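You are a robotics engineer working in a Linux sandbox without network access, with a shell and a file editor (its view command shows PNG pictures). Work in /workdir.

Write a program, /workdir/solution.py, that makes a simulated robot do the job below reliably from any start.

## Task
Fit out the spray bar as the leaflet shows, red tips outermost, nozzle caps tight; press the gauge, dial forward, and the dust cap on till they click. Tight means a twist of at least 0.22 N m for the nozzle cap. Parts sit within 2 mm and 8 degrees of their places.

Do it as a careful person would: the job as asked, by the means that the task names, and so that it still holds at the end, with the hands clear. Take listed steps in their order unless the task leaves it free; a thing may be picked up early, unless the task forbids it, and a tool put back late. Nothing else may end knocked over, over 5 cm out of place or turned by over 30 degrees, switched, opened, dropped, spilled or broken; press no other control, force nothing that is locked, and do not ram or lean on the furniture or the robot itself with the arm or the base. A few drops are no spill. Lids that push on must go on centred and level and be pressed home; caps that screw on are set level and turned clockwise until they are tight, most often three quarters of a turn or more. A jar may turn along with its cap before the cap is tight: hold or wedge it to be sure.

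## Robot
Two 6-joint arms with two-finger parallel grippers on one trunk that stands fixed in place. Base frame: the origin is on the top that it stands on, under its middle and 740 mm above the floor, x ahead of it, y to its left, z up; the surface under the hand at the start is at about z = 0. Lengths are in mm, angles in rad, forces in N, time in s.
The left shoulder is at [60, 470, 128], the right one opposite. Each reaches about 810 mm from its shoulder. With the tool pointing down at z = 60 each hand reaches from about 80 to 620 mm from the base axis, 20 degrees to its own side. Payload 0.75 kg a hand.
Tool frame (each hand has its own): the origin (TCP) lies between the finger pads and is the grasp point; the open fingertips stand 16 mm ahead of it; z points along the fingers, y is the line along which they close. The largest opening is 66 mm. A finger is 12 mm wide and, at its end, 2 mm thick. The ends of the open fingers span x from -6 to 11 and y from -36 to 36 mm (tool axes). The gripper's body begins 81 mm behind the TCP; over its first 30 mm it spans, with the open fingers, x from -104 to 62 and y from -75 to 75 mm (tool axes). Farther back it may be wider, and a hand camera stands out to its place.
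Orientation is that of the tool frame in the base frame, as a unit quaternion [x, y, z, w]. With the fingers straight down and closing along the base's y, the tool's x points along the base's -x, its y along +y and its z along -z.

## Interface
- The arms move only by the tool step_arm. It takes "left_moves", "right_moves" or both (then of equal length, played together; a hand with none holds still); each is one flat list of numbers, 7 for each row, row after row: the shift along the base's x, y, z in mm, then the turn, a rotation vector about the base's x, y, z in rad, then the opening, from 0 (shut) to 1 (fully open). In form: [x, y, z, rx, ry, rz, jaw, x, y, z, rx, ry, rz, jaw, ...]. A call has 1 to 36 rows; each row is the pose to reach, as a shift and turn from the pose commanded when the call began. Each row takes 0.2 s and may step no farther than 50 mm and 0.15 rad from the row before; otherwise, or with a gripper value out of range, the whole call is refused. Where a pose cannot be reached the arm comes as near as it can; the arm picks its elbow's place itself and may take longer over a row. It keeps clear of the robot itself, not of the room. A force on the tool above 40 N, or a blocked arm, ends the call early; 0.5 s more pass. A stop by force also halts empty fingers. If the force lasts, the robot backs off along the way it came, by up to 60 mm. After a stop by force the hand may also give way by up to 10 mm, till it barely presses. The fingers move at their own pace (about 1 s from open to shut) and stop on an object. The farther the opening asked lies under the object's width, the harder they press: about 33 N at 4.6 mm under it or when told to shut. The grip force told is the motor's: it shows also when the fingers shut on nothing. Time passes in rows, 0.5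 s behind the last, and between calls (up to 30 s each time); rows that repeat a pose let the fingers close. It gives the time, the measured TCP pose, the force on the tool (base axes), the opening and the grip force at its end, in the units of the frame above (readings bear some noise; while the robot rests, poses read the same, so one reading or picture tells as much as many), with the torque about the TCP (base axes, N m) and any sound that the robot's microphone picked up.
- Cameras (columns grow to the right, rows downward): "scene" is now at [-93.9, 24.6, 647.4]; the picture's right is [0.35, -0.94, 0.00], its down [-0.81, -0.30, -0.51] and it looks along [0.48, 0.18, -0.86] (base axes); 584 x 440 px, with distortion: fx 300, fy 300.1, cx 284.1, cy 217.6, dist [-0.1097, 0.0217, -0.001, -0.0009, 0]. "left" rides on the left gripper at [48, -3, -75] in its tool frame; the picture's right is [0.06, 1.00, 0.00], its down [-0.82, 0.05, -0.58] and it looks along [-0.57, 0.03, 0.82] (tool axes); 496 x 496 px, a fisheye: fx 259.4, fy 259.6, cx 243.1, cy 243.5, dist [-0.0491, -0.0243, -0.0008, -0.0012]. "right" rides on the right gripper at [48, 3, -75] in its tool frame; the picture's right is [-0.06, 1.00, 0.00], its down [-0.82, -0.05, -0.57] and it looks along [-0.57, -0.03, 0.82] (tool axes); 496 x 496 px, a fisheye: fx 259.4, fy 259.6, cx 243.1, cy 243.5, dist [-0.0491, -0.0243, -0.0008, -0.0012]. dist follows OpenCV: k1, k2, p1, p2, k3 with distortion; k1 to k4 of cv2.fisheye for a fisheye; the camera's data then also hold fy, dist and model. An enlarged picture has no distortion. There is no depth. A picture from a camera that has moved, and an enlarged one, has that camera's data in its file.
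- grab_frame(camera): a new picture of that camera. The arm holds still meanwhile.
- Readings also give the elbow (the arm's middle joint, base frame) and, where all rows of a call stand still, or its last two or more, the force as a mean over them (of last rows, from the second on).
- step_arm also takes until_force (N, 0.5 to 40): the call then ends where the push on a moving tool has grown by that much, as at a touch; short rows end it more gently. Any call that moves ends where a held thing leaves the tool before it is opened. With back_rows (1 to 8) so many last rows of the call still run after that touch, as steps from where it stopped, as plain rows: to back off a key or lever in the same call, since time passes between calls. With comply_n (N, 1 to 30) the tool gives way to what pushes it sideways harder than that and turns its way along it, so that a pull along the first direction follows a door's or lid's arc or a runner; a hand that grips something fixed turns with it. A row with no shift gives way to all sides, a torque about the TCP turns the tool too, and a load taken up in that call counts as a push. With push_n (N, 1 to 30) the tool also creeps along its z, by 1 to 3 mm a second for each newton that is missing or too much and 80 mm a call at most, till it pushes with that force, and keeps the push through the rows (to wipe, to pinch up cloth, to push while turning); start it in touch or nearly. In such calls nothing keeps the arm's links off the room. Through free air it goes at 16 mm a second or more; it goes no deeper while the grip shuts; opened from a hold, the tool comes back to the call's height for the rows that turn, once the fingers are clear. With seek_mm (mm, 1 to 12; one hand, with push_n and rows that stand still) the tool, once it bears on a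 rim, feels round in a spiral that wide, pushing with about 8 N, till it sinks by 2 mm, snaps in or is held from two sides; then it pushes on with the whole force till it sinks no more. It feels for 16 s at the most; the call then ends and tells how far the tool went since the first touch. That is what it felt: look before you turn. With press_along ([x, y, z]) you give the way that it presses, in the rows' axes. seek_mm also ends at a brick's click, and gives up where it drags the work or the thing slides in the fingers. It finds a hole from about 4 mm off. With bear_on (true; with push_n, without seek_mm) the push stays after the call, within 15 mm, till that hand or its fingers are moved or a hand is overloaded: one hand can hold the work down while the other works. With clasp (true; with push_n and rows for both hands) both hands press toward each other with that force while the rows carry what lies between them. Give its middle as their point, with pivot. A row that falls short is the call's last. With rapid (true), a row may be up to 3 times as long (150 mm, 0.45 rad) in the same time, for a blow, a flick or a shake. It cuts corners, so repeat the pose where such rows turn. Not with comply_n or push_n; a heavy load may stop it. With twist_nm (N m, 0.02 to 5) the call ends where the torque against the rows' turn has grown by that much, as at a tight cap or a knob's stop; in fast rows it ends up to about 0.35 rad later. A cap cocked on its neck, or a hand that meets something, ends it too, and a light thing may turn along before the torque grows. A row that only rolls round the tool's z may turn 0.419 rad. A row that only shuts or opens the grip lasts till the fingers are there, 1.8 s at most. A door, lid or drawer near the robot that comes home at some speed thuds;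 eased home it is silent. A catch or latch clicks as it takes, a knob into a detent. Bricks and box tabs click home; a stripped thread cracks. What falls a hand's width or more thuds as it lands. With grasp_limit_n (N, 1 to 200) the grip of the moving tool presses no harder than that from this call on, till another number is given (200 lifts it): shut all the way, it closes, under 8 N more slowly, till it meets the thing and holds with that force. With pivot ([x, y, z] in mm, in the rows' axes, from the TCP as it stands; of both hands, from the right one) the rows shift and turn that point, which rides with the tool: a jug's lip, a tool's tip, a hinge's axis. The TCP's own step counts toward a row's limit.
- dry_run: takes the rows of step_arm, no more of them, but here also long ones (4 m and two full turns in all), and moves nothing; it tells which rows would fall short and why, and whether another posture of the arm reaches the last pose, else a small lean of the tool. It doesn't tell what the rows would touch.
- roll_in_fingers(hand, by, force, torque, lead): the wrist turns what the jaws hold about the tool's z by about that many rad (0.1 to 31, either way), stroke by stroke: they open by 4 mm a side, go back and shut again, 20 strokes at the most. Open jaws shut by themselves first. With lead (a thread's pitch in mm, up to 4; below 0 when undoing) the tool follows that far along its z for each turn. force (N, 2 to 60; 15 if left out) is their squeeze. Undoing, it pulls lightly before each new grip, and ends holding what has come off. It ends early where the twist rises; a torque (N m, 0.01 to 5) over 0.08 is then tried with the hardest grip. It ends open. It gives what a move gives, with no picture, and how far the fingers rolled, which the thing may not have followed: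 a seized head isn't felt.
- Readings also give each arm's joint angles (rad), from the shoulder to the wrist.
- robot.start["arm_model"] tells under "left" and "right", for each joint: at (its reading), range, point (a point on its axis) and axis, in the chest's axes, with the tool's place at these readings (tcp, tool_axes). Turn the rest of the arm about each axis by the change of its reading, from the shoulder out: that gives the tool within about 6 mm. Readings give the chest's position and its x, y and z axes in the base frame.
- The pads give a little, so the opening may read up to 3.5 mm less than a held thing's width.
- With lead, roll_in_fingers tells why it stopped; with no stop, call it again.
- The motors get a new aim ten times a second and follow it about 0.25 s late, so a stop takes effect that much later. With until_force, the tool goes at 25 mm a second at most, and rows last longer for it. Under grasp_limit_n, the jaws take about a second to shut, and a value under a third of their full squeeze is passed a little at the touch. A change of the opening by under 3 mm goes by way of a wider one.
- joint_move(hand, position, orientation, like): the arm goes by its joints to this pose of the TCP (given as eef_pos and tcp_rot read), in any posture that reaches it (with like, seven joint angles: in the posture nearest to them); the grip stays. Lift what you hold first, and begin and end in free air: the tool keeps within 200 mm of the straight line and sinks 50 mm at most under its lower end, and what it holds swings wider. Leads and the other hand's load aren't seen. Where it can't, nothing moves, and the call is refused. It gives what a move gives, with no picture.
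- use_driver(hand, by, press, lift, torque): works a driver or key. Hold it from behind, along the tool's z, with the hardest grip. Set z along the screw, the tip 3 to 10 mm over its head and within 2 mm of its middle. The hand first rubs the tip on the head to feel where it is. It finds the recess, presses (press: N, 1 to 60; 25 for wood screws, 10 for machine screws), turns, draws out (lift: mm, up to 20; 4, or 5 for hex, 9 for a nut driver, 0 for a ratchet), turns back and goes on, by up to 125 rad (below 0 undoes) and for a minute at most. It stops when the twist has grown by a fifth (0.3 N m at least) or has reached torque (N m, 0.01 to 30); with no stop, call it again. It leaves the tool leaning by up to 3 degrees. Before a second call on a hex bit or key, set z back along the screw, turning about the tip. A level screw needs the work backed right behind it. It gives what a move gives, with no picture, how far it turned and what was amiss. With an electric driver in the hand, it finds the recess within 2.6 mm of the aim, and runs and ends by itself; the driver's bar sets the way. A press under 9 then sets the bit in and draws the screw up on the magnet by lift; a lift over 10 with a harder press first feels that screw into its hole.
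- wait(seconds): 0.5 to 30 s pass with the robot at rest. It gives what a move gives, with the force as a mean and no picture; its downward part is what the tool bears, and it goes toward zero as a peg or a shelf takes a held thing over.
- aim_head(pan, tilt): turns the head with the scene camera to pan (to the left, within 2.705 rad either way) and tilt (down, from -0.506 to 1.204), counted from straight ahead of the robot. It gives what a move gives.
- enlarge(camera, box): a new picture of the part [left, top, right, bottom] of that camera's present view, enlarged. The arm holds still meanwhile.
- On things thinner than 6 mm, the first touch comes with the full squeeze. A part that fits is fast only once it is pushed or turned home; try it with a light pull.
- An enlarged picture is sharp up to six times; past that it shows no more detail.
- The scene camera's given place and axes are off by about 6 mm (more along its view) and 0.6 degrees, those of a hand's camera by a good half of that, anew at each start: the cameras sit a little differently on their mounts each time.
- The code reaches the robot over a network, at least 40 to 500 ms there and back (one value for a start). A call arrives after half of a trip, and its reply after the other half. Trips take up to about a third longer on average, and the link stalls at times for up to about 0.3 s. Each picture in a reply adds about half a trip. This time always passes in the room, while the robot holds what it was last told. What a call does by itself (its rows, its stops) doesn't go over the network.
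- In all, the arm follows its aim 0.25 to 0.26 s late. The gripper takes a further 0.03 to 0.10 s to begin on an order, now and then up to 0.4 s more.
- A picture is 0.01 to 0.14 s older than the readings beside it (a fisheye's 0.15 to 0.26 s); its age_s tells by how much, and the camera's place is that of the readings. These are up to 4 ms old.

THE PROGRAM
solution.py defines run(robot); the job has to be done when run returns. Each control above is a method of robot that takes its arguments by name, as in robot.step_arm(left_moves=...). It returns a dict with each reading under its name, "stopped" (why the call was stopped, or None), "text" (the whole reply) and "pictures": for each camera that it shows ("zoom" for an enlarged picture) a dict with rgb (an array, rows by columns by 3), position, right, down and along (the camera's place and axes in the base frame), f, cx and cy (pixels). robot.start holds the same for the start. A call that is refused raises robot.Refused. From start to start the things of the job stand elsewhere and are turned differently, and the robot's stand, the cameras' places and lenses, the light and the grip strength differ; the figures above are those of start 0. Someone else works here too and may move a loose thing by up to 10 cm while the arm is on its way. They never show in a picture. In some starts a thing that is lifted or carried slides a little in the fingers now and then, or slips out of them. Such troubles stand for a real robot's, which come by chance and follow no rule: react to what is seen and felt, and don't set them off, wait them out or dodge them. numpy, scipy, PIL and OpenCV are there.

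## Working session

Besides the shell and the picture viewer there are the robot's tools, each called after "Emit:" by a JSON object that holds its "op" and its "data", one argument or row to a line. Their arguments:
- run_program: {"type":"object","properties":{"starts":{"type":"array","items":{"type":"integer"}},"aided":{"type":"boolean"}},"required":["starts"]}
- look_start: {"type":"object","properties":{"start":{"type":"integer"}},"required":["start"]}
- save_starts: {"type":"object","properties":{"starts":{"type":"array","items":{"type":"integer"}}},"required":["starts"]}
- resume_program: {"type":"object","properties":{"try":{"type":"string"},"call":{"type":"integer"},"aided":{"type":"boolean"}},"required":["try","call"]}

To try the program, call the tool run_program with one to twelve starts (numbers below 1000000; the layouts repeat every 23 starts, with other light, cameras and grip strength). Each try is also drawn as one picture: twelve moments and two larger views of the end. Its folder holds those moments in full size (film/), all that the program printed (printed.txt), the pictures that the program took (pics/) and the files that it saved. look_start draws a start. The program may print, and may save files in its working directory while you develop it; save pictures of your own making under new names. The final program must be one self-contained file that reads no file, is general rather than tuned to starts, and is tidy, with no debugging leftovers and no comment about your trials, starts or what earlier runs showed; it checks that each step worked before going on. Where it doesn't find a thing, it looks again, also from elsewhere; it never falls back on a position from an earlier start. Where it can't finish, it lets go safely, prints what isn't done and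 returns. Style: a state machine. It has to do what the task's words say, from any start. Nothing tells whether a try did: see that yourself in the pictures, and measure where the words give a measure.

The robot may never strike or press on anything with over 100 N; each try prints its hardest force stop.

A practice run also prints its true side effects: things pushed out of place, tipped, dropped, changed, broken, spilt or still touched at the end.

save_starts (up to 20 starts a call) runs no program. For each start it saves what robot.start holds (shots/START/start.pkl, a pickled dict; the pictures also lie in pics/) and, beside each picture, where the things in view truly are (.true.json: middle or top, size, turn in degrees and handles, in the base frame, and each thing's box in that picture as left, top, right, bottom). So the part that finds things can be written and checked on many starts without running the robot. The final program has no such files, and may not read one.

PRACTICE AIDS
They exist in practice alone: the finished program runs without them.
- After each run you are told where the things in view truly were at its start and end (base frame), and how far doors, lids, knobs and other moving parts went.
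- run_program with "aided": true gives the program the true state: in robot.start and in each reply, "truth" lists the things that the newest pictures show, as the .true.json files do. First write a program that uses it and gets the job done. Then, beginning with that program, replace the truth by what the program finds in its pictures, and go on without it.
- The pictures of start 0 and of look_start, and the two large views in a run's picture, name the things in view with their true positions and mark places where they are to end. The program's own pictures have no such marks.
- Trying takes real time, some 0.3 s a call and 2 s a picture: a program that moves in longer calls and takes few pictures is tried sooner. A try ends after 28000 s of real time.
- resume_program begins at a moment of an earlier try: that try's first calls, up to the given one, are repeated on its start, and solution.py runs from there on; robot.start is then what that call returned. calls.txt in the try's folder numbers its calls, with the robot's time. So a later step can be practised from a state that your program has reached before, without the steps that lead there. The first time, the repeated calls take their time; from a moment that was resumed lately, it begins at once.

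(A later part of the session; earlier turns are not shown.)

```bash
cd /workdir && cat src/c_bench.py
```

```text
# ---------------------------------------------------------------- parts

LEANS = (-0.7, -0.52, -0.26, 0, 0.26, 0.52, 0.8)    # of the hand, as far as the table lets it


@dataclass(eq=False)
class Kind:
    name: str
    shape: list
    paint: str
    area: tuple             # least and most that it shows of its paint, mm^2
    height: float
    radius: float
    grip: float             # height of the pads on it
    widths: tuple           # least and most between the pads
    aim: float              # height of its foot that the hand makes for,
    entered: float          # below which it is in its place,
    seat: float             # and when it is home,
    play: float = 2.2       # within this much as the camera sees it
    leans: tuple = (0,)     # at which the hand can take it to its place
    tilts: tuple = (0, np.pi / 2, np.pi)    # at which it can rest on the table
    steady: float = 0.26    # it settles at one of those from this far off
    rest: float = 0.0       # height of its foot where it is stocked
    squeeze: float = 40.0
    off_axis: float = 2.5   # from the wrist's axis toward the middle of the pads
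    yaws: tuple = (0,)      # from which a fit of its outline has to start
    fallen: list = None     # its shape when it is not upright, if more of it shows then

    @property
    def opening(self):
        return min(self.widths[1] + 15.5, FULL_OPENING)

    def resting(self, R, place):
        """Its pose on the table with these axes, its middle over the place."""
        lowest = min((solid.corners @ R[2]).min() for solid in self.shape)
        return Pose(R, [*(place - R[:, 2] * self.height / 2)[:2], -lowest])

    def release(self, held):
        """The hand's lean that sets it down as near upright as may be, and a cost for how near that is."""
        leans = np.linspace(LEANS[0], LEANS[-1], 151)
        tilts = np.arccos(np.clip(-held.R[0, 2] * np.sin(leans) - held.R[2, 2] * np.cos(leans), -1, 1))
        misses = np.abs(tilts - np.abs(self.tilts)[:, None])
        stance = np.argmax(misses.min(1) < self.steady)
        return leans[misses[stance].argmin()], 60 * (stance + misses[stance].min())


ALL_ROUND = np.arange(14) * np.pi / 7
BLUE_STRAINER = Kind("strainer", STRAINER, "blue", area=(60, 600), height=21.8, radius=9.4,
                     grip=21.3, widths=(10, 21.3), aim=61, entered=64, seat=52.3, play=4.8,
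                     tilts=(0, 1.41, np.pi), rest=4.0, squeeze=15, fallen=FALLEN_STRAINER)
TIPS = RED_TIP, YELLOW_TIP = [
    Kind(paint + " tip", tip_shape(paint), paint, area=(70, 520), height=18.45, radius=9.4,
         grip=13.3, widths=(8, 15.4), aim=72.5, entered=75.6, seat=74.3, play=4.8,
         tilts=(0, 1.83), steady=0.42, squeeze=15) for paint in ("red", "yellow")]
NOZZLE_CAP = Kind("nozzle cap", CAP, "black", area=(260, 1800), height=17.4, radius=17.4,
                  grip=8.0, widths=(29, 36.5), aim=67.5, entered=71, seat=64.8, off_axis=0, yaws=(0, 0.17, 0.35))
PRESSURE_GAUGE = Kind("gauge", GAUGE, "steel", area=(500, 3600), height=75.0, radius=27.0,
                      grip=46.0, widths=(42, 52.5), aim=63, entered=68, seat=60,
                      leans=(0.26, 0.52), tilts=(0, 1.59, -1.59), steady=0.11, yaws=ALL_ROUND)
ORANGE_CAP = Kind("dust cap", DUST_CAP, "orange", area=(250, 1300), height=17.7, radius=13.9,
                  grip=9.0, widths=(22, 30.3), aim=63, entered=68, seat=60, play=3.0)
KINDS = [BLUE_STRAINER, RED_TIP, YELLOW_TIP, NOZZLE_CAP, PRESSURE_GAUGE, ORANGE_CAP]


@dataclass(eq=False)
class Part:
    kind: Kind
    pose: Pose
    studied: bool = False   # from near by, so that its tilt and heading are known

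    @property
    def middle(self):
        return self.pose(UP * self.kind.height / 2)

    @property
    def top(self):
        return max(self.pose(solid.corners)[:, 2].max() for solid in self.kind.shape)

    @property
    def standing(self):
        return self.pose.lean < 0.7

    @property
    def lying(self):
        return 0.7 <= self.pose.lean < 2.4

    @property
    def oriented(self):
        """Whether the fingers can close on it along its own y alone."""
        return self.lying or (self.studied and self.kind is PRESSURE_GAUGE)

    @property
    def body(self):
        return (not self.standing and self.kind.fallen) or self.kind.shape, self.pose

    @property
    def hold(self):
        """The point on its axis where the pads take it."""
        kind = self.kind
        return self.pose(UP * (kind.grip if self.standing or self.lying else min(kind.grip, kind.height - 8)))

    def overlaps(self, other):
        return np.hypot(*(self.middle - other.middle)[:2]) < self.kind.radius + other.kind.radius - 5

    def grasp(self, yaw, lean):
        """The tool's pose on it."""
        pads = downward(self.hold, yaw + self.oriented * self.pose.yaw, lean)
        return pads.moved(UP * (1 if self.lying else 5 * abs(np.sin(lean))) - pads.R @ [self.kind.off_axis, 0, 12])

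    def stances(self):
        """The part in each way that it may rest at its place."""
        kind = self.kind
        for tilt in kind.tilts:
            for yaw in ALL_ROUND if abs(np.sin(tilt)) > 0.5 else kind.yaws:
                pose = kind.resting(turn(UP * yaw) @ turn([0, tilt, 0]), self.middle)
                yield Part(kind, pose.raised(0 if tilt else kind.rest))


def recognise(view, part, blockers):
    """The best match in a view, of all the ways that a part may rest near its place."""
    best, most = Match(part.pose), 0
    for stance in part.stances():
        match = fit([view], *stance.body, spread((12, 12, 4), 0.02, 0.3), blockers, 24 + 0.6 * part.kind.radius,
                    (20, 10, 5, 3) if stance.lying else (10, 5, 3))
        score = match.score * (1.1 if stance.standing else 1)
        if score > most and abs(match.pose.t[2] - stance.pose.t[2]) < 11:
            best, most = match, score
    return best


# ---------------------------------------------------------------- the bench

# log(green / red) and log(blue / green) of each paint, against those of the table's wood
HUES = {"wood": (0, 0), "rack": (-0.2, -0.36), "red": (-0.95, -0.05), "orange": (-0.57, -0.62),
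        "yellow": (-0.07, -1.0), "blue": (0.52, 0.9), "steel": (0.2, 0.34)}
WORK_AREA = np.array([[-20, -550], [620, 740]])


def find_bar(view):
    """The bar's pose, from its two green clamps; None if it is not in the view."""
    green = (likeness(view.rgb, "green") > 0.35).astype(np.uint8)
    _, _, stats, centres = cv2.connectedComponentsWithStats(green)
    for a, b in combinations(view.on_level(centres[1 + np.argsort(-stats[1:, 4])[:4]], 38), 2):
        if abs(np.linalg.norm(a - b) - 144) < 18:
            guess = upright((a + b) / 2 - 38 * UP, wrap(np.arctan2(b[0] - a[0], a[1] - b[1]), np.pi))
            match = fit([view], BAR, guess, spread(8, 0.012, 0.05), radius=20, reaches=(4, 3, 2))
            if match.share > 0.5:
                return match.pose
    return None


def paint_map(view, table):
    """The name of the paint at each pixel, and its brightness against the table's."""
    logs = np.log(cv2.GaussianBlur(view.rgb, (0, 0), 0.5) + 3)
    logs -= np.median(logs[table], 0)
    hues = np.diff(logs, axis=-1)[:, :, None] - np.array(list(HUES.values()))
    paints = np.array(list(HUES))[np.argmin((hues ** 2).sum(-1), -1)]
    paints[(logs.max(-1) < -0.45) & (logs[..., 0] < -0.85) & np.isin(paints, ["wood", "steel"])] = "black"
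    return paints, logs[..., 1]


def blobs(mask):
    """The mask's connected parts, the largest first."""
    _, labels, stats, _ = cv2.connectedComponentsWithStats(mask.astype(np.uint8))
    return [labels == i for i in 1 + np.argsort(-stats[1:, 4]) if stats[i, 4] > 5]


def morph(mask, operation, radius):
    disc = cv2.getStructuringElement(cv2.MORPH_ELLIPSE, (2 * radius + 1,) * 2)
    return cv2.morphologyEx(mask.astype(np.uint8), operation, disc) > 0


def blob_place(view, paints, blob, kind):
    """Where a part of this kind stands, if the blob has its size and lies on the table."""
    pixels = view.grid[blob]
    middle = pixels.mean(0)
    place = view.on_level(middle, min(kind.rest + kind.grip, 35))
    scale = np.linalg.norm(place - view.pose.t) * np.linalg.norm(view.rays(middle + 0.707) - view.rays(middle))
    around = paints[morph(blob, cv2.MORPH_DILATE, int(5 / scale) + 2) & ~blob]
    sized = kind.area[0] < len(pixels) * scale ** 2 < kind.area[1]
    compact = np.linalg.eigvalsh(np.cov(pixels.T))[1] < 0.4 * len(pixels)
    on_table = np.isin(around, ["wood", "rack"]).mean() > 0.2
    return np.r_[place[:2], kind.rest] if sized and compact and on_table else None


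def hand_points(opening):
    """Points all over the gripper, in the tool's frame."""
    points = [[x, side * min(y, 75), 16 - back] for back in (0, 8, 18, 30, 42, 55, 70, 85) for side in (1, -1)
              for x in (-2 - 0.35 * back, 8 + 0.17 * back) for y in (opening / 2, opening / 2 + 2 + back / 2)]
    points += [[x, y, -81] for x in np.linspace(-104, 62, 7) for y in np.linspace(-75, 75, 6)]
    return np.r_[points, lathe([(18, -60)], (48, 0, 0), 6), lathe([(60, -160), (60, -230)], sides=10)]


class Bench:
    """What is known of the table: the bar, the loose parts, and what the hands must keep clear of."""

    def __init__(self, robot, shoulders):
        self.robot, self.shoulders = robot, shoulders
        self.bar, self.camera, self.loose, self.fitted = None, None, [], []
        self.leaflet, self.rack = np.array([[0, 0, 1000.0]]), np.zeros((0, 2))

    @property
    def bodies(self):
        return [(BAR, self.bar)] + [part.body for part in self.fitted]

    def _scene(self, pose=None):
        return View(self.robot.grab_frame(camera="scene")["pictures"]["scene"], pose)

    def aim(self, pan, tilt):
        """Turn the scene camera and fix its pose by the bar; False if it does not see the bar."""
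        self.robot.aim_head(pan=pan, tilt=tilt)
        view = self._scene()
        seen = find_bar(view)
        if seen is None:
            return False
        zoom = View(self.robot.enlarge(camera="scene", box=view.box(seen(40 * UP), 260))["pictures"]["zoom"])
        seen = fit([zoom], BAR, seen, spread(8, 0.012, 0.05), reaches=(6, 4, 3)).pose
        self.bar = self.bar or upright(seen.t * [1, 1, 0], seen.yaw)
        self.camera = self.bar @ seen.inv @ view.pose
        return True

    def survey(self):
        """Take stock with the scene camera; return its view."""
        view = self._scene(self.camera)
        self._find_furniture(view)
        self.loose = self.parts_in(view)
        return view

    def _table(self, view, margin=0):
        """Where each pixel meets the table, and which of them show the work area."""
        places = view.on_level(view.grid, 0)[..., :2]
        table = ((places > WORK_AREA[0] - margin) & (places < WORK_AREA[1] + margin)).all(-1)
        return places, table & (np.linalg.norm(places, axis=-1) > 58) & ~view.mask(self.bodies, 1)

    def _find_furniture(self, view):
        places, table = self._table(view)
        paints, light = paint_map(view, table)
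        white = morph(morph((paints == "steel") & (light > 0), cv2.MORPH_CLOSE, 4), cv2.MORPH_OPEN, 16)
        sheets = [blob for blob in blobs(white) if (blob & table).sum() > 50]
        if sheets:
            sheet = morph(sheets[0], cv2.MORPH_DILATE, 1) & (np.linalg.norm(places, axis=-1) < 2500)
            self.leaflet = ConvexHull(places[sheet]).equations
        racks = blobs(table & (paints == "rack"))
        if racks:
            self.rack = np.unique((view.on_level(view.grid[racks[0]], 10)[:, :2] / 8).round(), axis=0) * 8

    def _before_leaflet(self, places):
        return (places[..., :2] @ self.leaflet[:, :2].T + self.leaflet[:, 2]).max(-1)

    def parts_in(self, view, unhidden=True, sought=None):
        """What looks like a loose part in a view.  A sought one may be paler, and farther out."""
        places, table = self._table(view, 90 if sought else 0)
        table &= unhidden
        paints = np.where(table, paint_map(view, table)[0], "")
        steel = paints == "steel"
        if sought in (BLUE_STRAINER, NOZZLE_CAP):
            paints[steel | (paints == "black")] = sought.paint
        paints[self._before_leaflet(places) < 4] = ""
        found = []
        for kind in KINDS:
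            for blob in blobs(paints == kind.paint):
                place = blob_place(view, paints, blob, kind)
                if place is None:
                    continue
                part = Part(kind, upright(place))
                behind = place + 8 * unit((place - view.pose.t) * [1, 1, 0])
                if kind is YELLOW_TIP and sum(view.shows(steel, behind + z * UP) for z in (45, 55, 65)) > 1:
                    part = Part(PRESSURE_GAUGE, upright(behind))     # brass socket under a steel case
                if not any(other.kind is part.kind and part.overlaps(other) for other in found):
                    found.append(part)
        return found

    def clearance(self, points, without=None):
        """How far each set of points keeps from all on the table but one part, also on its way down."""
        posts = [[*self.bar([0, y, 0])[:2], 20, 52] for y in np.linspace(-205, 205, 28)]     # x, y, radius, top
        posts += [[*self.bar([0, y, 0])[:2], 17, RIM] for y in (*PORTS, GAUGE_NIPPLE, DUST_NIPPLE)]
        posts += [[*self.bar([x, y, 0])[:2], r, top] for y in (72, -72)
                  for x, r, top in ((0, 25, 52), (28, 19, 6), (-28, 19, 6))]
        posts += [[*place, 6, 14] for place in self.rack] + [[0, 0, 50, 20], [-5, 0, 32, 700]]
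        posts += [[*place[:2], r, top] for place in self.shoulders for r, top in ((108, 20), (60, 190))]
        posts += [[*part.middle[:2], part.kind.radius, part.top]
                  for part in self.loose + self.fitted if not (without and part.overlaps(without))]
        posts, flat = np.array(posts), points.reshape(-1, 3)
        gaps = np.maximum(cdist(flat[:, :2], posts[:, :2]) - posts[:, 2], flat[:, 2:] - posts[:, 3] + 3).min(1)
        gaps = np.minimum(gaps, 0.88 * self._before_leaflet(flat) + 0.42 * flat[:, 2])
        return gaps.reshape(points.shape[:-1]).min(-1)
```

```bash
cd /workdir && sed -n 1,290p src/d_job.py
```

```text
# ---------------------------------------------------------------- the job

HOVER = 83.0            # height of a part's foot as it is lined up over its place
YAWS = np.arange(24) * np.pi / 12
STROKE = 2.4            # the wrist's turn to each side of its middle
TIGHT = 0.30            # N m beyond the wrist's own drag: the 0.22 asked for, and some to spare
MOST_EFFORT = 240       # states gone through for one step
MOST_SEARCHES = 12
LOOKOUTS = ((170, 140), (380, 140), (500, 330), (380, 470), (250, 560))     # x, and y to the arm's side


@dataclass
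class Grasp:
    arm: Arm
    part: Part
    yaw: float
    lean: float
    merit: float = 0.0

    @property
    def pose(self):
        return self.part.grasp(self.yaw, self.lean)


@dataclass
class Step:
    """One part to be fitted, and how that has gone so far."""
    kind: Kind
    y: float                # its place along the bar
    effort: int = 0
    searches: int = 0
    leads: list = field(default_factory=list)       # parts that the scene camera may not show
    failed: list = field(default_factory=list)      # grasps that came to nothing
    offered: bool = False   # a part may be at the place
    doubts: int = 0         # times that all was not well there
    turned: float = 0.0     # of a cap, on its thread
    fast: bool = False      # it has clicked, or come tight

    @property
    def hopeless(self):
        return self.effort >= MOST_EFFORT or self.searches > MOST_SEARCHES

    @property
    def heading(self):
        """The side from which the place is viewed; another after each doubt."""
        return (0, 0.6, -0.6)[self.doubts % 3]

    def failures(self, part):
        return [grasp for grasp in self.failed if grasp.part.overlaps(part)]


def leaflet_steps():
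    steps = []
    for y, tip in zip(PORTS, (RED_TIP, YELLOW_TIP, YELLOW_TIP, RED_TIP)):
        steps += [Step(BLUE_STRAINER, y), Step(tip, y)]
    steps += [Step(NOZZLE_CAP, y) for y in PORTS]
    return steps + [Step(PRESSURE_GAUGE, GAUGE_NIPPLE), Step(ORANGE_CAP, DUST_NIPPLE)]


def off_centre(pose):
    return np.hypot(*pose.t[:2])


class Job:
    """The state machine: each state is a method that returns the next one."""

    def __init__(self, robot):
        self.robot = robot
        self.arms = [Arm(robot, hand) for hand in ("left", "right")]
        self.bench = Bench(robot, [arm.shoulder for arm in self.arms])
        self.steps = leaflet_steps()
        self.step, self.arm = self.steps[0], self.arms[0]
        self.calibrated = False
        self.plan = None        # the grasp that is under way
        self.held = None        # the part's pose in the tool's frame

    def run(self):
        state = self.begin
        while state and self.step.effort < MOST_EFFORT + 12:
            self.step.effort += 1
            if self.step.effort == MOST_EFFORT:
                state = self.recover
            note("STATE", state.__name__, self.kind.name)  # dev
            try:
                state = state()
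            except (Trouble, self.robot.Refused) as trouble:
                print(f"{self.kind.name}: {trouble}")
                note("TROUBLE", trouble)  # dev
                state = self.recover
        for step in self.steps:
            print(f"Not done: {step.kind.name}, {step.y:+.0f} mm along the bar")

    @property
    def kind(self):
        return self.step.kind

    def place(self, height):
        """The pose of the present step's part over its place."""
        return self.bench.bar @ upright([0, self.step.y, height])

    @property
    def fitter(self):
        """The arm that serves the present step's place."""
        return min(self.arms, key=lambda arm: np.linalg.norm(self.place(0).t - arm.shoulder))

    @property
    def ceiling(self):
        """The TCP's height on its way; higher once the tall gauge is in the hand or on the bar."""
        return 175 if self.kind in (PRESSURE_GAUGE, ORANGE_CAP) else 150

    @property
    def carried(self):
        return Part(self.kind, self.arm.tool @ self.held)

    # -- planning

    def rate(self, arm, poses, part=None):
        """How well each pose suits the arm and clears all but the part; -inf where it will not do."""
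        hand = hand_points(self.kind.opening)
        gaps = self.bench.clearance(np.array([pose(hand) for pose in poses]), part)
        twists = np.abs([arm.twist(pose) for pose in poses])
        stretches = np.array([arm.stretch(pose.raised(30)) for pose in poses])
        merits = np.minimum(gaps, 14) + 4 * np.minimum(gaps, 0) - twists - 600 * np.maximum(stretches - 0.95, 0)
        return np.where((gaps > -4) & (twists < 2.7) & (stretches < 0.995), merits, -np.inf)

    def is_direct(self, grasp):
        """Whether the part can go to its place in this grasp."""
        return (grasp.arm is self.fitter and grasp.part.standing and grasp.lean in self.kind.leans
                and (grasp.yaw == 0 or self.kind is not PRESSURE_GAUGE))

    def grasps(self, part):
        """All the ways to take a part, with their merits."""
        options = [(yaw, lean) for yaw in (YAWS[::12] if part.oriented else YAWS) for lean in LEANS]
        poses = [part.grasp(yaw, lean) for yaw, lean in options]
        for arm in self.arms:
            for (yaw, lean), pose, merit in zip(options, poses, self.rate(arm, poses, part)):
                if np.isfinite(merit):
                    grasp = Grasp(arm, part, yaw, lean)
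                    setbacks = sum(20 + 15 * (other.arm is arm and askew(other.pose, pose) < 0.6)
                                   for other in self.step.failures(part))
                    grasp.merit = (merit + 8 * self.is_direct(grasp) - 22 * abs(lean - self.kind.leans[0])
                                   - self.kind.release(pose.inv @ part.pose)[1] - setbacks)
                    yield grasp

    def best_grasp(self, parts, favoured=None):
        grasps = sorted((grasp for part in parts for grasp in self.grasps(part)),
                        key=lambda grasp: -grasp.merit - 10 * (grasp.arm is favoured))
        return next((grasp for grasp in grasps if grasp.arm.reaches(grasp.pose, self.ceiling)), None)

    def free_spots(self):
        """Some clear places on the table that the holding and the fitting arm reach, with their merits."""
        spots = np.array([[x, y, 0.0] for x in range(130, 330, 10) for y in range(-400, 400, 10)])
        reach = cdist(spots[:, :2], [self.arm.shoulder[:2], self.fitter.shoulder[:2]])
        merits = (np.minimum(self.bench.clearance(spots[:, None]), 70) - np.maximum(reach.max(1) - 510, 0)
                  - np.maximum(280 - reach.min(1), 0) - 0.02 * np.linalg.norm(spots - self.arm.tool.t, axis=1))
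        for _ in range(5):
            best = merits.argmax()
            yield spots[best], 0.5 * merits[best]
            merits[np.linalg.norm(spots - spots[best], axis=1) < 50] = -np.inf

    def setting_down(self, spot, yaw):
        """The tool's pose that has the held part resting at a spot."""
        tool = downward(spot, yaw, self.kind.release(self.held)[0])
        return self.kind.resting(tool.R @ self.held.R, spot) @ self.held.inv

    def best_setting_down(self):
        """The spot and the tool's yaw for setting the part down, with an eye to the next grasp."""
        options = []
        for spot, room in self.free_spots():
            poses = [self.setting_down(spot, yaw) for yaw in YAWS]
            for yaw, pose, merit in zip(YAWS, poses, self.rate(self.arm, poses)):
                part = Part(self.kind, pose @ self.held, studied=True)
                if np.isfinite(merit) and part.oriented:
                    merit += max((grasp.merit for grasp in self.grasps(part)), default=-200)
                options.append((merit + room, spot, yaw))
        for merit, spot, yaw in sorted(options, key=lambda option: -option[0]):
            if np.isfinite(merit) and self.arm.reaches(self.setting_down(spot, yaw), self.ceiling):
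                return spot, yaw
        raise Trouble("there is no room to set it down")

    def over_place(self, height):
        """The tool's pose that has the held part over its place."""
        goal = self.place(height)
        if self.kind is not PRESSURE_GAUGE:
            goal = goal.moved(by=UP * wrap(goal.yaw + self.step.heading - (goal @ self.held.inv).yaw))
        return goal @ self.held.inv

    # -- measuring

    def sight_bar(self, view, blockers=(), doubt=spread(4, 0.02), radius=8):
        """Correct the arm's pose by the bar in a view, and the view's pose with it."""
        arm, bar = self.arm, self.bench.bar
        match = fit([view], BAR, bar, doubt, [arm.fingers, *blockers, *self.bench.bodies[1:]], radius, (14, 8, 5, 3))
        note("bar", match.pose([0, self.step.y, RIM]) - self.place(RIM).t, np.degrees(bar.to(match.pose)[3:]), match.share, match.count)  # dev
        if match.share < 0.27 or match.count < 40:
            raise Trouble("the hand's camera does not find the bar")
        arm.learn(match, bar, spread(0.1, 0.002))
        view.pose = arm.tool @ arm.mount

    def sight_loose(self, close):
        """Find the planned part with the hand's camera: from afar however it rests, or closely as it is known to."""
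        part, kind, blockers = self.plan.part, self.kind, [self.arm.fingers, *self.bench.bodies]
        if close:
            view = self.arm.look(part.middle, max(35, 0.7 * kind.height))
            match = fit([view], *part.body, spread((8, 8, 4), 0.02, 0.3), blockers, 8)
        else:
            match = recognise(self.arm.look(part.middle, 50 + kind.radius), part, blockers)
        note("part", match.pose.t, match.pose.t - part.pose.t, np.degrees([match.pose.lean, match.pose.yaw]), match.share, match.count)  # dev
        if match.share < 0.6 or match.count < 30:
            raise Trouble("it is not where it seemed to be")
        part.pose = upright(match.pose.t, match.pose.yaw) if match.pose.lean < 0.1 else match.pose
        part.studied = True

    def sight_held(self, view):
        """Measure how the part sits in the fingers."""
        tool = self.arm.tool
        axes = np.kron(np.eye(2), tool.R)
        doubt = axes @ np.diag([2.5, 1.5, 2.5, 0.03, 0.1, 0.1]) ** 2 @ axes.T
        for radius, reaches in ((0, (4, 3)), (5, (16, 8, 5, 3))):
            match = fit([view], *self.carried.body, doubt, [self.arm.fingers], radius, reaches)
            if match.share > 0.62:
                break
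        note("held", (tool.inv @ match.pose).t, np.degrees(rotvec((tool.inv @ match.pose).R @ self.held.R.T)), match.share, match.count)  # dev
        if match.share < 0.5 or match.count < 30:
            raise Trouble("it is not seen in the fingers")
        self.held = tool.inv @ match.pose

    def sight_both(self):
        """Measure the held part and the bar in one picture; return the part's pose on its place."""
        self.confirm_grip()
        view = self.arm.look(self.carried.middle / 2 + self.place(60).t / 2, 48 + self.kind.height / 3)
        self.sight_held(view)
        self.sight_bar(view, [self.carried.body])
        offset = self.place(0).inv @ self.carried.pose
        note("offset", offset.t, np.degrees(rotvec(offset.R)))  # dev
        return offset

    def sight_fitted(self):
        """Look at the place from above; return the pose of the part there on its seat, or None."""
        arm, kind = self.arm, self.kind
        part = Part(kind, self.place(kind.seat))
        above = downward(self.place(part.top + 42).t, part.pose.yaw + self.step.heading, kind.leans[0])
        above = above.moved(above.R[:, 0] * (50 if kind is PRESSURE_GAUGE else -20))
        arm.travel(above, above.t[2] if apart(arm.tool, above) < 70 else self.ceiling)
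        view = arm.look(part.middle, 48 + kind.height / 3)
        self.sight_bar(view, [part.body])
        match = max((fit([view], kind.shape, part.pose.moved(by=yaw * UP), spread((2, 2, 4), 0.05, 0.3),
                         [arm.fingers], 4) for yaw in kind.yaws[:3]), key=lambda match: match.score)
        note("check", (part.pose.inv @ match.pose).t, np.degrees([match.pose.lean, match.pose.yaw]), match.share, match.count)  # dev
        there = match.share > 0.52 and match.count > 25
        if kind in TIPS:    # faint in its recess, but it hides the strainer
            there = match.share > 0.3 and np.median(likeness(view.rgb[view.mask([part.body])], "blue")) < 0
        return part.pose.inv @ match.pose if there else None

    def fly_over(self, arm):
        """Views of the table from a hand's camera, each with the pixels that the fingers leave free."""
        self.arm, views = arm, []
        for x, y in LOOKOUTS:
            pose = arm.eased(downward([x, y * np.sign(arm.shoulder[1]), 200]))
            if self.bench.clearance(pose(hand_points(arm.opening))) > 10 and arm.reaches(pose, 200):
                arm.travel(pose, 200)
                view = arm.look()
                views.append((view, arm.past_fingers(view)))
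        arm.travel(arm.home, 200)
        return views

    # -- handling

    def confirm_grip(self):
        if not self.kind.widths[0] < self.arm.opening < self.kind.widths[1]:
            raise Trouble("it is not in the fingers")

    def close(self):
        self.arm.grip(0, grasp_limit_n=self.kind.squeeze)
        note("opening", self.arm.opening)  # dev
        self.confirm_grip()

    def let_go(self):
        self.held = None
        self.arm.relax()
        self.arm.grip(self.kind.opening)
        self.arm.move(self.arm.tool.raised(25))

    def regrip(self, wound):
        """Take the cap anew on its port, with the wrist turned so far."""
        arm = self.arm
        self.held = None
        arm.grip(self.kind.opening)
        arm.roll(wound - arm.wound, 0.4)
        self.sight_bar(arm.look(self.place(60).t, 55), [(CAP, self.place(67))])
```

```bash
cd /workdir && sed -n 290,560p src/d_job.py
```

```text
        self.sight_bar(arm.look(self.place(60).t, 55), [(CAP, self.place(67))])
        pose = downward(self.place(85).t, arm.tool.yaw)
        if arm.tool.t[2] > 100:
            arm.trim(pose.raised(25), 2, 5)
        if not arm.trim(pose, 1.5, 4, 12):
            raise Trouble("the hand does not get to it")
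        arm.relax()
        self.close()

    # -- states

    def begin(self):
        for arm in self.arms:
            arm.jaw = 46
            arm.travel(arm.home, 300)
        if not any(self.bench.aim(pan, 0.95) for pan in (0.15, 0.4, -0.1)):
            raise Trouble("the spray bar is not to be seen")
        return self.calibrate

    def calibrate(self):
        """Find each hand camera's seat by the fingers, and each arm's errors by the bar."""
        bar, aside = self.bench.bar, 50 * self.step.heading
        for arm, y in zip(self.arms, (100 + aside, -150 + aside)):
            self.arm = arm
            arm.travel(downward(bar([0, y, 175]), bar.yaw), 175)
            view = arm.look(arm.tool([3, 0, 6]), 40)
            match = max((fit([view], *arm.fingers, spread(4, 0.006), radius=radius, reaches=(2 * radius, 12, 6, 3))
                         for radius in (6, 10)), key=lambda match: match.share)
            note("fingers", (arm.tool.inv @ match.pose).t, match.share)  # dev
            if match.share < 0.6:
                raise Trouble("a hand's camera does not find its fingers")
            arm.mount = match.pose.inv @ view.pose
            self.sight_bar(arm.look(), doubt=spread(20, 0.07), radius=40)
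            self.sight_bar(arm.look(bar([0, y, 50]), 110))
            arm.travel(arm.home, self.ceiling)
        self.calibrated = True
        return self.survey

    def survey(self):
        self.bench.survey()
        return self.choose

    def choose(self):
        """Choose the part, the arm and the grasp for the present step."""
        step = self.step
        parts = [part for part in self.bench.loose if part.kind is step.kind]
        parts += [lead for lead in step.leads if not any(lead.overlaps(part) for part in parts)]
        self.plan = self.best_grasp([part for part in parts if len(step.failures(part)) < 2 + step.searches // 3])
        return self.inspect if self.plan else self.search

    def search(self):
        """Look again: for paler hues in the scene, then with one hand's camera, then with the other's."""
        step, bench = self.step, self.bench
        arm = [None, *self.arms][step.searches % 3]
        step.searches += 1
        if step.hopeless:
            raise Trouble("none is to be found within reach")
        views = self.fly_over(arm) if arm else [(bench.survey(), True)]
        step.leads = [part for view, free in views for part in bench.parts_in(view, free, step.kind)
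                      if part.kind is step.kind]
        note("leads", [part.pose.t[:2].round() for part in step.leads])  # dev
        return self.choose

    def inspect(self):
        """Look at the part from above, at the gauge from before its dial, and settle the grasp."""
        self.arm = arm = self.plan.arm
        note("plan", arm.hand, self.plan.part.pose.t, self.plan.merit, float(self.plan.lean), np.degrees(self.plan.pose.yaw))  # dev
        arm.jaw = self.kind.opening
        above = downward(self.plan.part.middle, self.plan.pose.yaw, self.kind.leans[0])
        arm.travel(above.moved(above.R[:, 0] * (50 if self.kind is PRESSURE_GAUGE else 0)), self.ceiling)
        self.sight_loose(close=False)
        plan = self.best_grasp([self.plan.part], favoured=arm)
        if plan is None:
            raise Trouble("no hand gets at it")
        self.plan = plan
        note("replan", plan.arm.hand, plan.merit, float(plan.lean), np.degrees(plan.pose.yaw))  # dev
        if plan.arm is not arm:
            arm.travel(arm.home, self.ceiling)
            return self.inspect
        return self.grasp

    def grasp(self):
        arm, plan, part = self.arm, self.plan, self.plan.part
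        if askew(arm.tool, plan.pose) > 0.3 or apart(arm.tool, plan.pose) > 25:
            arm.travel(plan.pose, self.ceiling)
        clear = part.top - part.hold[2] + 12
        arm.move(plan.pose.raised(clear + 8), pace=0.7)
        self.sight_loose(close=True)
        if apart(arm.tool, plan.pose) > 3:
            arm.trim(plan.pose.raised(clear), 2, 5)
        if not arm.trim(plan.pose, 1.3, 1.8, 12):
            raise Trouble("the hand does not get to it")
        note("grasp miss", arm.tool.to(plan.pose))  # dev
        held = (arm.tool.inv @ part.pose).moved([0, -arm.tool.inv(part.hold)[1], 0])
        self.close()
        self.held = held
        if self.step.fast:      # latched on the bar, so it is only set straight
            arm.move(self.over_place(self.kind.seat), pace=0.15)
            return self.check
        arm.move(arm.tool.raised(30))
        self.confirm_grip()
        self.bench.loose = [other for other in self.bench.loose if not other.overlaps(part)]
        self.plan, self.step.leads = None, []
        return self.offer if self.is_direct(plan) else self.ferry

    def ferry(self):
        """Set the part down in the open, upright or nearer to it, where the fitting arm can take it."""
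        arm = self.arm
        self.step.offered = False
        spot, yaw = self.best_setting_down()
        note("ferry to", spot, np.degrees(yaw), self.kind.release(self.held))  # dev
        arm.travel(self.setting_down(spot, yaw), self.ceiling)
        with suppress(Trouble):
            self.sight_held(arm.look(self.carried.middle, 45))
        pose = self.setting_down(spot, yaw)
        arm.move(pose.raised(25), pace=0.7)
        arm.trim(pose.raised(10), 4, 3)
        arm.move(pose.raised(-3), pace=0.15)
        note("set down at", self.carried.pose.t, np.degrees(self.carried.pose.lean), arm.tool.t[2] - pose.t[2])  # dev
        self.step.leads = [Part(self.kind, upright(spot))]
        self.let_go()
        return self.withdraw

    def offer(self):
        """Bring the part over its place."""
        self.step.offered = True
        self.arm.travel(self.over_place(HOVER + 28), self.ceiling)
        self.sight_both()
        return self.insert

    def insert(self):
        """Line the part up and lower it, till it is seen to be in its place."""
        arm, kind = self.arm, self.kind
        arm.heard = ""
        for _ in range(5):
            lead = self.held.t[2]
            for _ in range(3):
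                arm.trim(self.over_place(HOVER), 0.8, 3, lead)
                offset = self.sight_both()
                if off_centre(offset) < 1.1 and offset.lean < 0.05:
                    break
            arm.move(self.over_place(kind.aim), pace=0.15, lead=lead)
            offset = self.sight_both()
            if offset.t[2] > kind.entered and off_centre(offset) < 1.3:
                arm.press(3)
                offset = self.sight_both()
            if offset.t[2] < kind.entered and off_centre(offset) < 2.5:
                return {NOZZLE_CAP: self.screw, PRESSURE_GAUGE: self.click, ORANGE_CAP: self.click}.get(kind, self.check)
            note("RETRY")  # dev
            arm.move(arm.tool.raised(HOVER - offset.t[2]))
        raise Trouble("it does not go into its place")

    def screw(self):
        """Turn the cap by one stroke, or till it resists."""
        arm = self.arm
        if self.held is None or off_centre(self.held) > 2.5 or self.held.lean < np.pi - 0.08:
            self.regrip(-STROKE)
        self.held = None
        self.step.turned += arm.roll(min(STROKE - arm.wound, 2 * STROKE), 0.14, twist_nm=0.15)
        note("stroke", self.step.turned, arm.torque, arm.opening, self.place(0).inv(arm.tool([0, 0, 12])))  # dev
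        if arm.reply["stopped"]:
            return self.tighten
        arm.drag.append(arm.torque)
        return self.screw

    def tighten(self):
        """Turn the cap on by a little at a time, till two readings show that it is tight."""
        arm, twists = self.arm, [0]
        for _ in range(10):
            arm.roll(0.05, 0.14)
            twists.append(arm.torque - np.median(arm.drag))
            note("torque", twists[-1], arm.opening)  # dev
            if np.mean(sorted(twists)[-2:]) > TIGHT:
                self.step.fast = True
                return self.check
        return self.screw

    def unscrew(self):
        """Turn a cap that sits badly back off its thread."""
        step = self.step
        self.regrip(STROKE)
        step.turned += self.arm.roll(-min(step.turned + 1, 2 * STROKE), 0.14)
        if step.turned > 0:
            return self.unscrew
        step.turned, step.fast = 0, False
        return self.check

    def click(self):
        """Press the part on, harder and harder, till it clicks."""
        arm = self.arm
        for force in (8, 13, 18, 24):
            if not arm.clicked:
                arm.press(force)
                note("pressed", force, arm.heard, (self.place(0).inv @ self.carried.pose).t)  # dev
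        self.step.fast = arm.clicked
        return self.check

    def check(self):
        """Let go, and see that the part is home; if three views say that it is not, put that right."""
        arm, kind, step = self.arm, self.kind, self.step
        self.plan = None
        if arm.jaw == 0:
            self.let_go()
        offset = self.sight_fitted()
        straight = offset and off_centre(offset) < 2.2 and offset.lean < 0.14 and (
            kind is not PRESSURE_GAUGE or abs(offset.yaw) < 0.12)
        if straight and kind is NOZZLE_CAP and not step.fast:
            return self.screw
        if straight and offset.t[2] < kind.play:
            self.bench.fitted.append(Part(kind, self.place(kind.seat)))
            self.steps.pop(0)
            return self.withdraw
        step.doubts += 1
        if step.doubts % 3:
            return self.check
        if offset is None:
            step.offered = step.fast = False
            raise Trouble("it is not in its place")
        if step.turned:
            return self.unscrew
        part = Part(kind, self.place(kind.seat) @ offset, studied=True)
        self.plan = Grasp(arm, part, 0 if part.oriented else self.bench.bar.yaw, kind.leans[0])
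        return self.grasp

    def withdraw(self):
        self.arm.travel(self.arm.home, self.ceiling)
        if not self.steps or self.steps[0].hopeless:
            return None
        self.step = self.steps[0]
        return self.survey

    def recover(self):
        """Put down what is held, and take the step up again."""
        arm, step = self.arm, self.step
        step.failed += [self.plan] if self.plan else []
        step.doubts += step.offered or not self.calibrated
        self.plan = None
        arm.relax()
        if not self.calibrated and not step.hopeless:
            return self.begin
        if self.held and arm.opening > 4:
            offset = self.place(0).inv @ self.carried.pose
            if off_centre(offset) > 3 or offset.t[2] > self.kind.entered:
                arm.move(arm.tool.raised(30))
                return self.ferry
        self.let_go()
        return self.check if step.offered and not step.hopeless else self.withdraw


def run(robot):
    Job(robot).run()
```

```bash
cd /workdir && cat dev/build.sh dev/logger.py dev/util.py dev/x5.py dev/an29.py; ls shots | tr '\n' ' '; ls runs
```

```text
#!/bin/bash
# usage: build.sh [extra.py ...]   -> solution.py with dev logger
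cd /workdir
python3 - "$@" <<'P'
import sys,glob
parts=[open(f).read() for f in sorted(glob.glob('src/*.py'))]+[open(f).read() for f in sys.argv[1:]]
s='\n\n'.join(parts)+open('dev/logger.py').read()
compile(s,'solution.py','exec')
open('solution.py','w').write(s)
P


# ---- dev only
import pickle as _pickle, traceback as _tb
np.set_printoptions(precision=2, suppress=True, linewidth=200)
_G = {'f': None, 'log': None, 'fits': [], 'clock': 0}
def note(*a):
    if _G['f']:
        print('%3d %5.0f' % (len(_G['log']) - 1, _G['clock']), *['%.2f' % x if isinstance(x, float) else x for x in a], file=_G['f']); _G['f'].flush()
def _name(solids):
    if solids is BAR: return 'BAR'
    if solids is FALLEN_STRAINER: return 'FALLEN'
    for k in KINDS:
        if solids is k.shape: return k.name
    return 2 * (solids[0].corners[0, 1] + 0.1)
_fit = fit
def fit(views, solids, guess, prior, blockers=(), radius=0.0, reaches=(10, 5, 3)):
    m = _fit(views, solids, guess, prior, blockers, radius, reaches)
    P = lambda p: (p.R, p.t)
    if _G['log']: _G['fits'].append(dict(call=max(i for i, l in enumerate(_G['log']) if l[0] in ('enlarge', 'grab_frame')), view=P(views[0].pose), solids=_name(solids), guess=P(guess), prior=prior,
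        blockers=[(_name(s), P(p)) for s, p in blockers], radius=radius, reaches=reaches, pose=P(m.pose), share=m.share, count=m.count))
    return m
class _Log:
    def __init__(s, robot):
        s._r, s.start, s.Refused, s.log = robot, robot.start, robot.Refused, [('start', {}, robot.start)]
    def __getattr__(s, name):
        def call(**kw):
            try: r = getattr(s._r, name)(**kw)
            except s.Refused as e:
                s.log.append((name, kw, str(e))); note('REFUSED', name, e); raise
            s.log.append((name, kw, r)); _G['clock'] = r.get('clock', _G['clock'])
            if r.get('stopped'): note('STOPPED', r['stopped'])
            return r
        return call
_init = Arm.__init__
def _arm_init(s, robot, hand):
    _init(s, robot, hand)
    if 'live' in robot.start: s.read(robot.start['live']); s.jaw = s.opening; s.aim = s.q
Arm.__init__ = _arm_init
_run = run
def run(robot):
    if 'REPLAY' in globals():
        old = _pickle.load(open('/workdir/runs/%s/log.pkl' % REPLAY[0], 'rb'))
        class _Again:
            start = old[0][2]; Refused = robot.Refused; i = 0
            def __getattr__(s, n, r=robot):
                if s.i >= REPLAY[1]: return getattr(r, n)
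                def call(**kw):
                    s.i += 1; assert old[s.i][0] == n, (s.i, n, old[s.i][0]); return old[s.i][2]
                return call
        robot = _Again()
    elif 'arm_model' not in robot.start or not robot.start['pictures'].get('left'):
        first = _pickle.load(open('/workdir/runs/%s/log.pkl' % RESUMED, 'rb'))[0][2]
        class _Shim:
            start = dict(first, live=robot.start); Refused = robot.Refused
            def __getattr__(s, n, r=robot): return getattr(r, n)
        robot = _Shim()
    g = _Log(robot); _G['log'] = g.log; _G['f'] = open('dev.txt', 'w')
    try: _run(g)
    except Exception: note(_tb.format_exc()); raise
    finally:
        _pickle.dump(g.log, open('log.pkl', 'wb')); _pickle.dump(_G['fits'], open('fits.pkl', 'wb')); _G['f'].close()
import sys,os,json,glob,pickle,time
import numpy as np,cv2
from PIL import Image
np.set_printoptions(precision=2,suppress=True,linewidth=200)
def source(): return '\n\n'.join(open(f).read() for f in sorted(glob.glob('/workdir/src/*.py')))
def note(*a): pass
exec(compile(source(),'src','exec'),globals())
def loadpic(path):
    p=json.load(open(path[:-4]+'.json')); p['rgb']=np.array(Image.open(path).convert('RGB')); return p
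def draw(view,bodies,scale=1.0,blockers=()):
    im=cv2.resize(view.rgb,None,fx=scale,fy=scale,interpolation=cv2.INTER_AREA if scale<1 else cv2.INTER_CUBIC).clip(0,255).astype(np.uint8)
    for solids,pose in bodies:
        for p in outline(view,solids,pose,blockers,3./scale)[1]:
            q=((p+.5)*scale).astype(int); im[q[1],q[0]]=(255,0,255); im[q[1],min(q[0]+1,im.shape[1]-1)]=(0,255,255)
    return im
def tile(ims,cols,out='/tmp/m.png'):
    h=max(i.shape[0] for i in ims);w=max(i.shape[1] for i in ims);rows=(len(ims)+cols-1)//cols
    W=np.zeros((h*rows,w*cols,3),np.uint8)
    for k,i in enumerate(ims): W[(k//cols)*h:(k//cols)*h+i.shape[0],(k%cols)*w:(k%cols)*w+i.shape[1]]=i
    cv2.imwrite(out,W[...,::-1])
def leaflet_steps():
    return [Step(k, y) for k, y in ((BLUE_STRAINER, 108), (RED_TIP, 108), (NOZZLE_CAP, 108), (PRESSURE_GAUGE, 176), (ORANGE_CAP, -176))]

_grasp, _best, _T = Job.grasp, Job.best_grasp, {'dropped': [], 'others': []}
_NAME = {'strainer': 'blue strainer', 'red tip': 'red cone tip', 'yellow tip': 'yellow cone tip', 'gauge': 'pressure gauge', 'dust cap': 'orange dust cap'}
def best_grasp(self, parts, favoured=None):
    return _best(self, [p for p in parts if not any(o.kind is p.kind and o.overlaps(p) for o in _T['others'])], favoured)
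def grasp(self):
    state = _grasp(self)
    arm, kind = self.arm, self.kind
    if kind in _T['dropped']: return state
    _T['dropped'].append(kind); _T['others'] += [p for p in self.bench.loose if p.kind is kind]
    rng = np.random.default_rng(int(arm.tool.t[0] * 1000))
    spots = np.array([[x, y, 0.0] for x in range(130, 460, 10) for y in range(-400, 500, 10)])
    reach = np.linalg.norm((spots - arm.shoulder)[:, :2], axis=1)
    room = self.bench.clearance(spots[:, None])
    spot = spots[np.argmax(np.minimum(room, 80) - np.maximum(reach - 450, 0) - np.maximum(280 - reach, 0))]
    pose = downward(spot + 150 * UP, arm.bearing(spot)).moved(by=rng.normal(size=3) * [0.3, 0.3, 0])
    arm.travel(pose, 160)
    arm.jaw = kind.opening
    with suppress(Trouble): arm.move(pose.moved(np.r_[rng.normal(size=2) * 15, 10]), pace=0.5)
    arm.grip(0)
    raise Trouble('forced drop')
_survey = Job.survey
def survey(self):
    state = _survey(self)
    r = [l[2] for l in _G['log'] if l[0] == 'grab_frame'][-1]
    note('TRUE', [(t['centre'], t['tilt']) for t in r.get('truth', []) if t['name'] == _NAME.get(self.kind.name, self.kind.name)
                  and not any(np.hypot(*(o.middle[:2] - t['centre'][:2])) < 20 for o in _T['others'])])
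    return state
Job.best_grasp, Job.grasp, Job.survey = best_grasp, grasp, survey
from fv import *
import ast
# survey recall on scene pictures with dropped parts
N={'blue strainer':'strainer','red cone tip':'red tip','yellow cone tip':'yellow tip','nozzle cap':'nozzle cap','pressure gauge':'gauge','orange dust cap':'dust cap'}
class Fake:
    def __init__(s,R,calls): s.R=R; s.calls=list(calls)
    def __getattr__(s,n): return lambda **kw: s.R.L[s.calls.pop(0)][2]
ims=[]
for s in (1,2,4,6,7,9):
    R=Run('016_start%d'%s); i=[k for k,l in enumerate(R.L) if l[0]=='aim_head'][0]
    c=[k for k,l in enumerate(R.L) if l[0]=='grab_frame' and l[1]['camera']=='scene'][-1]
    B=Bench(Fake(R,[i,i+1,i+2,c]),[np.array([60,470,128.]),np.array([60,-470,128.])]); B.aim(.15,.95); V=B.survey(); n0=len(B.loose); extra=[p for k in (BLUE_STRAINER,NOZZLE_CAP) for p in B.parts_in(V,sought=k) if p.kind is k and not any(q.kind is k and q.overlaps(p) for q in B.loose)]; print([(p.kind.name[0],p.middle[:2].round().tolist()) for p in extra]); B.loose+=extra
    out=[]
    for t in R.L[c][2]['truth']:
        if t['name'] in N:
            d=min([np.hypot(*(p.middle[:2]-t['centre'][:2])) for p in B.loose if p.kind.name==N[t['name']]]+[999])
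            if t['tilt']>10 or d>20: out.append('%s%s t%d d%.0f'%(N[t['name']],t['centre'][:2] if d>25 else '',t['tilt'],d))
    print(s,len(B.loose),out)
    im=R.pic(c)['rgb'].copy(); v=View(R.pic(c),B.camera)
    for p in B.loose: cv2.putText(im,p.kind.name[0],tuple((v.project(p.middle)+[5,-5]).astype(int).tolist()),0,.4,(0,255,0),1)
    ims.append(im[100:420])
tile(ims,3)
0 1 10 11 12 13 14 15 16 17 18 19 2 3 4 5 6 7 8 9 002_start1
003_start0
004_start0
005_start0
006_start0
007_start0
007_start1
007_start2
008_start0
009_start0
009_start3
010_start0
010_start11
010_start15
010_start19
010_start3
010_start8
011_start0
011_start8
012_start8
013_start8
014_start8
015_start0
015_start15
015_start19
015_start5
016_start1
016_start2
016_start4
016_start6
016_start7
016_start9
017_start6
018_start15
018_start6
019_start1
019_start4
019_start7
```

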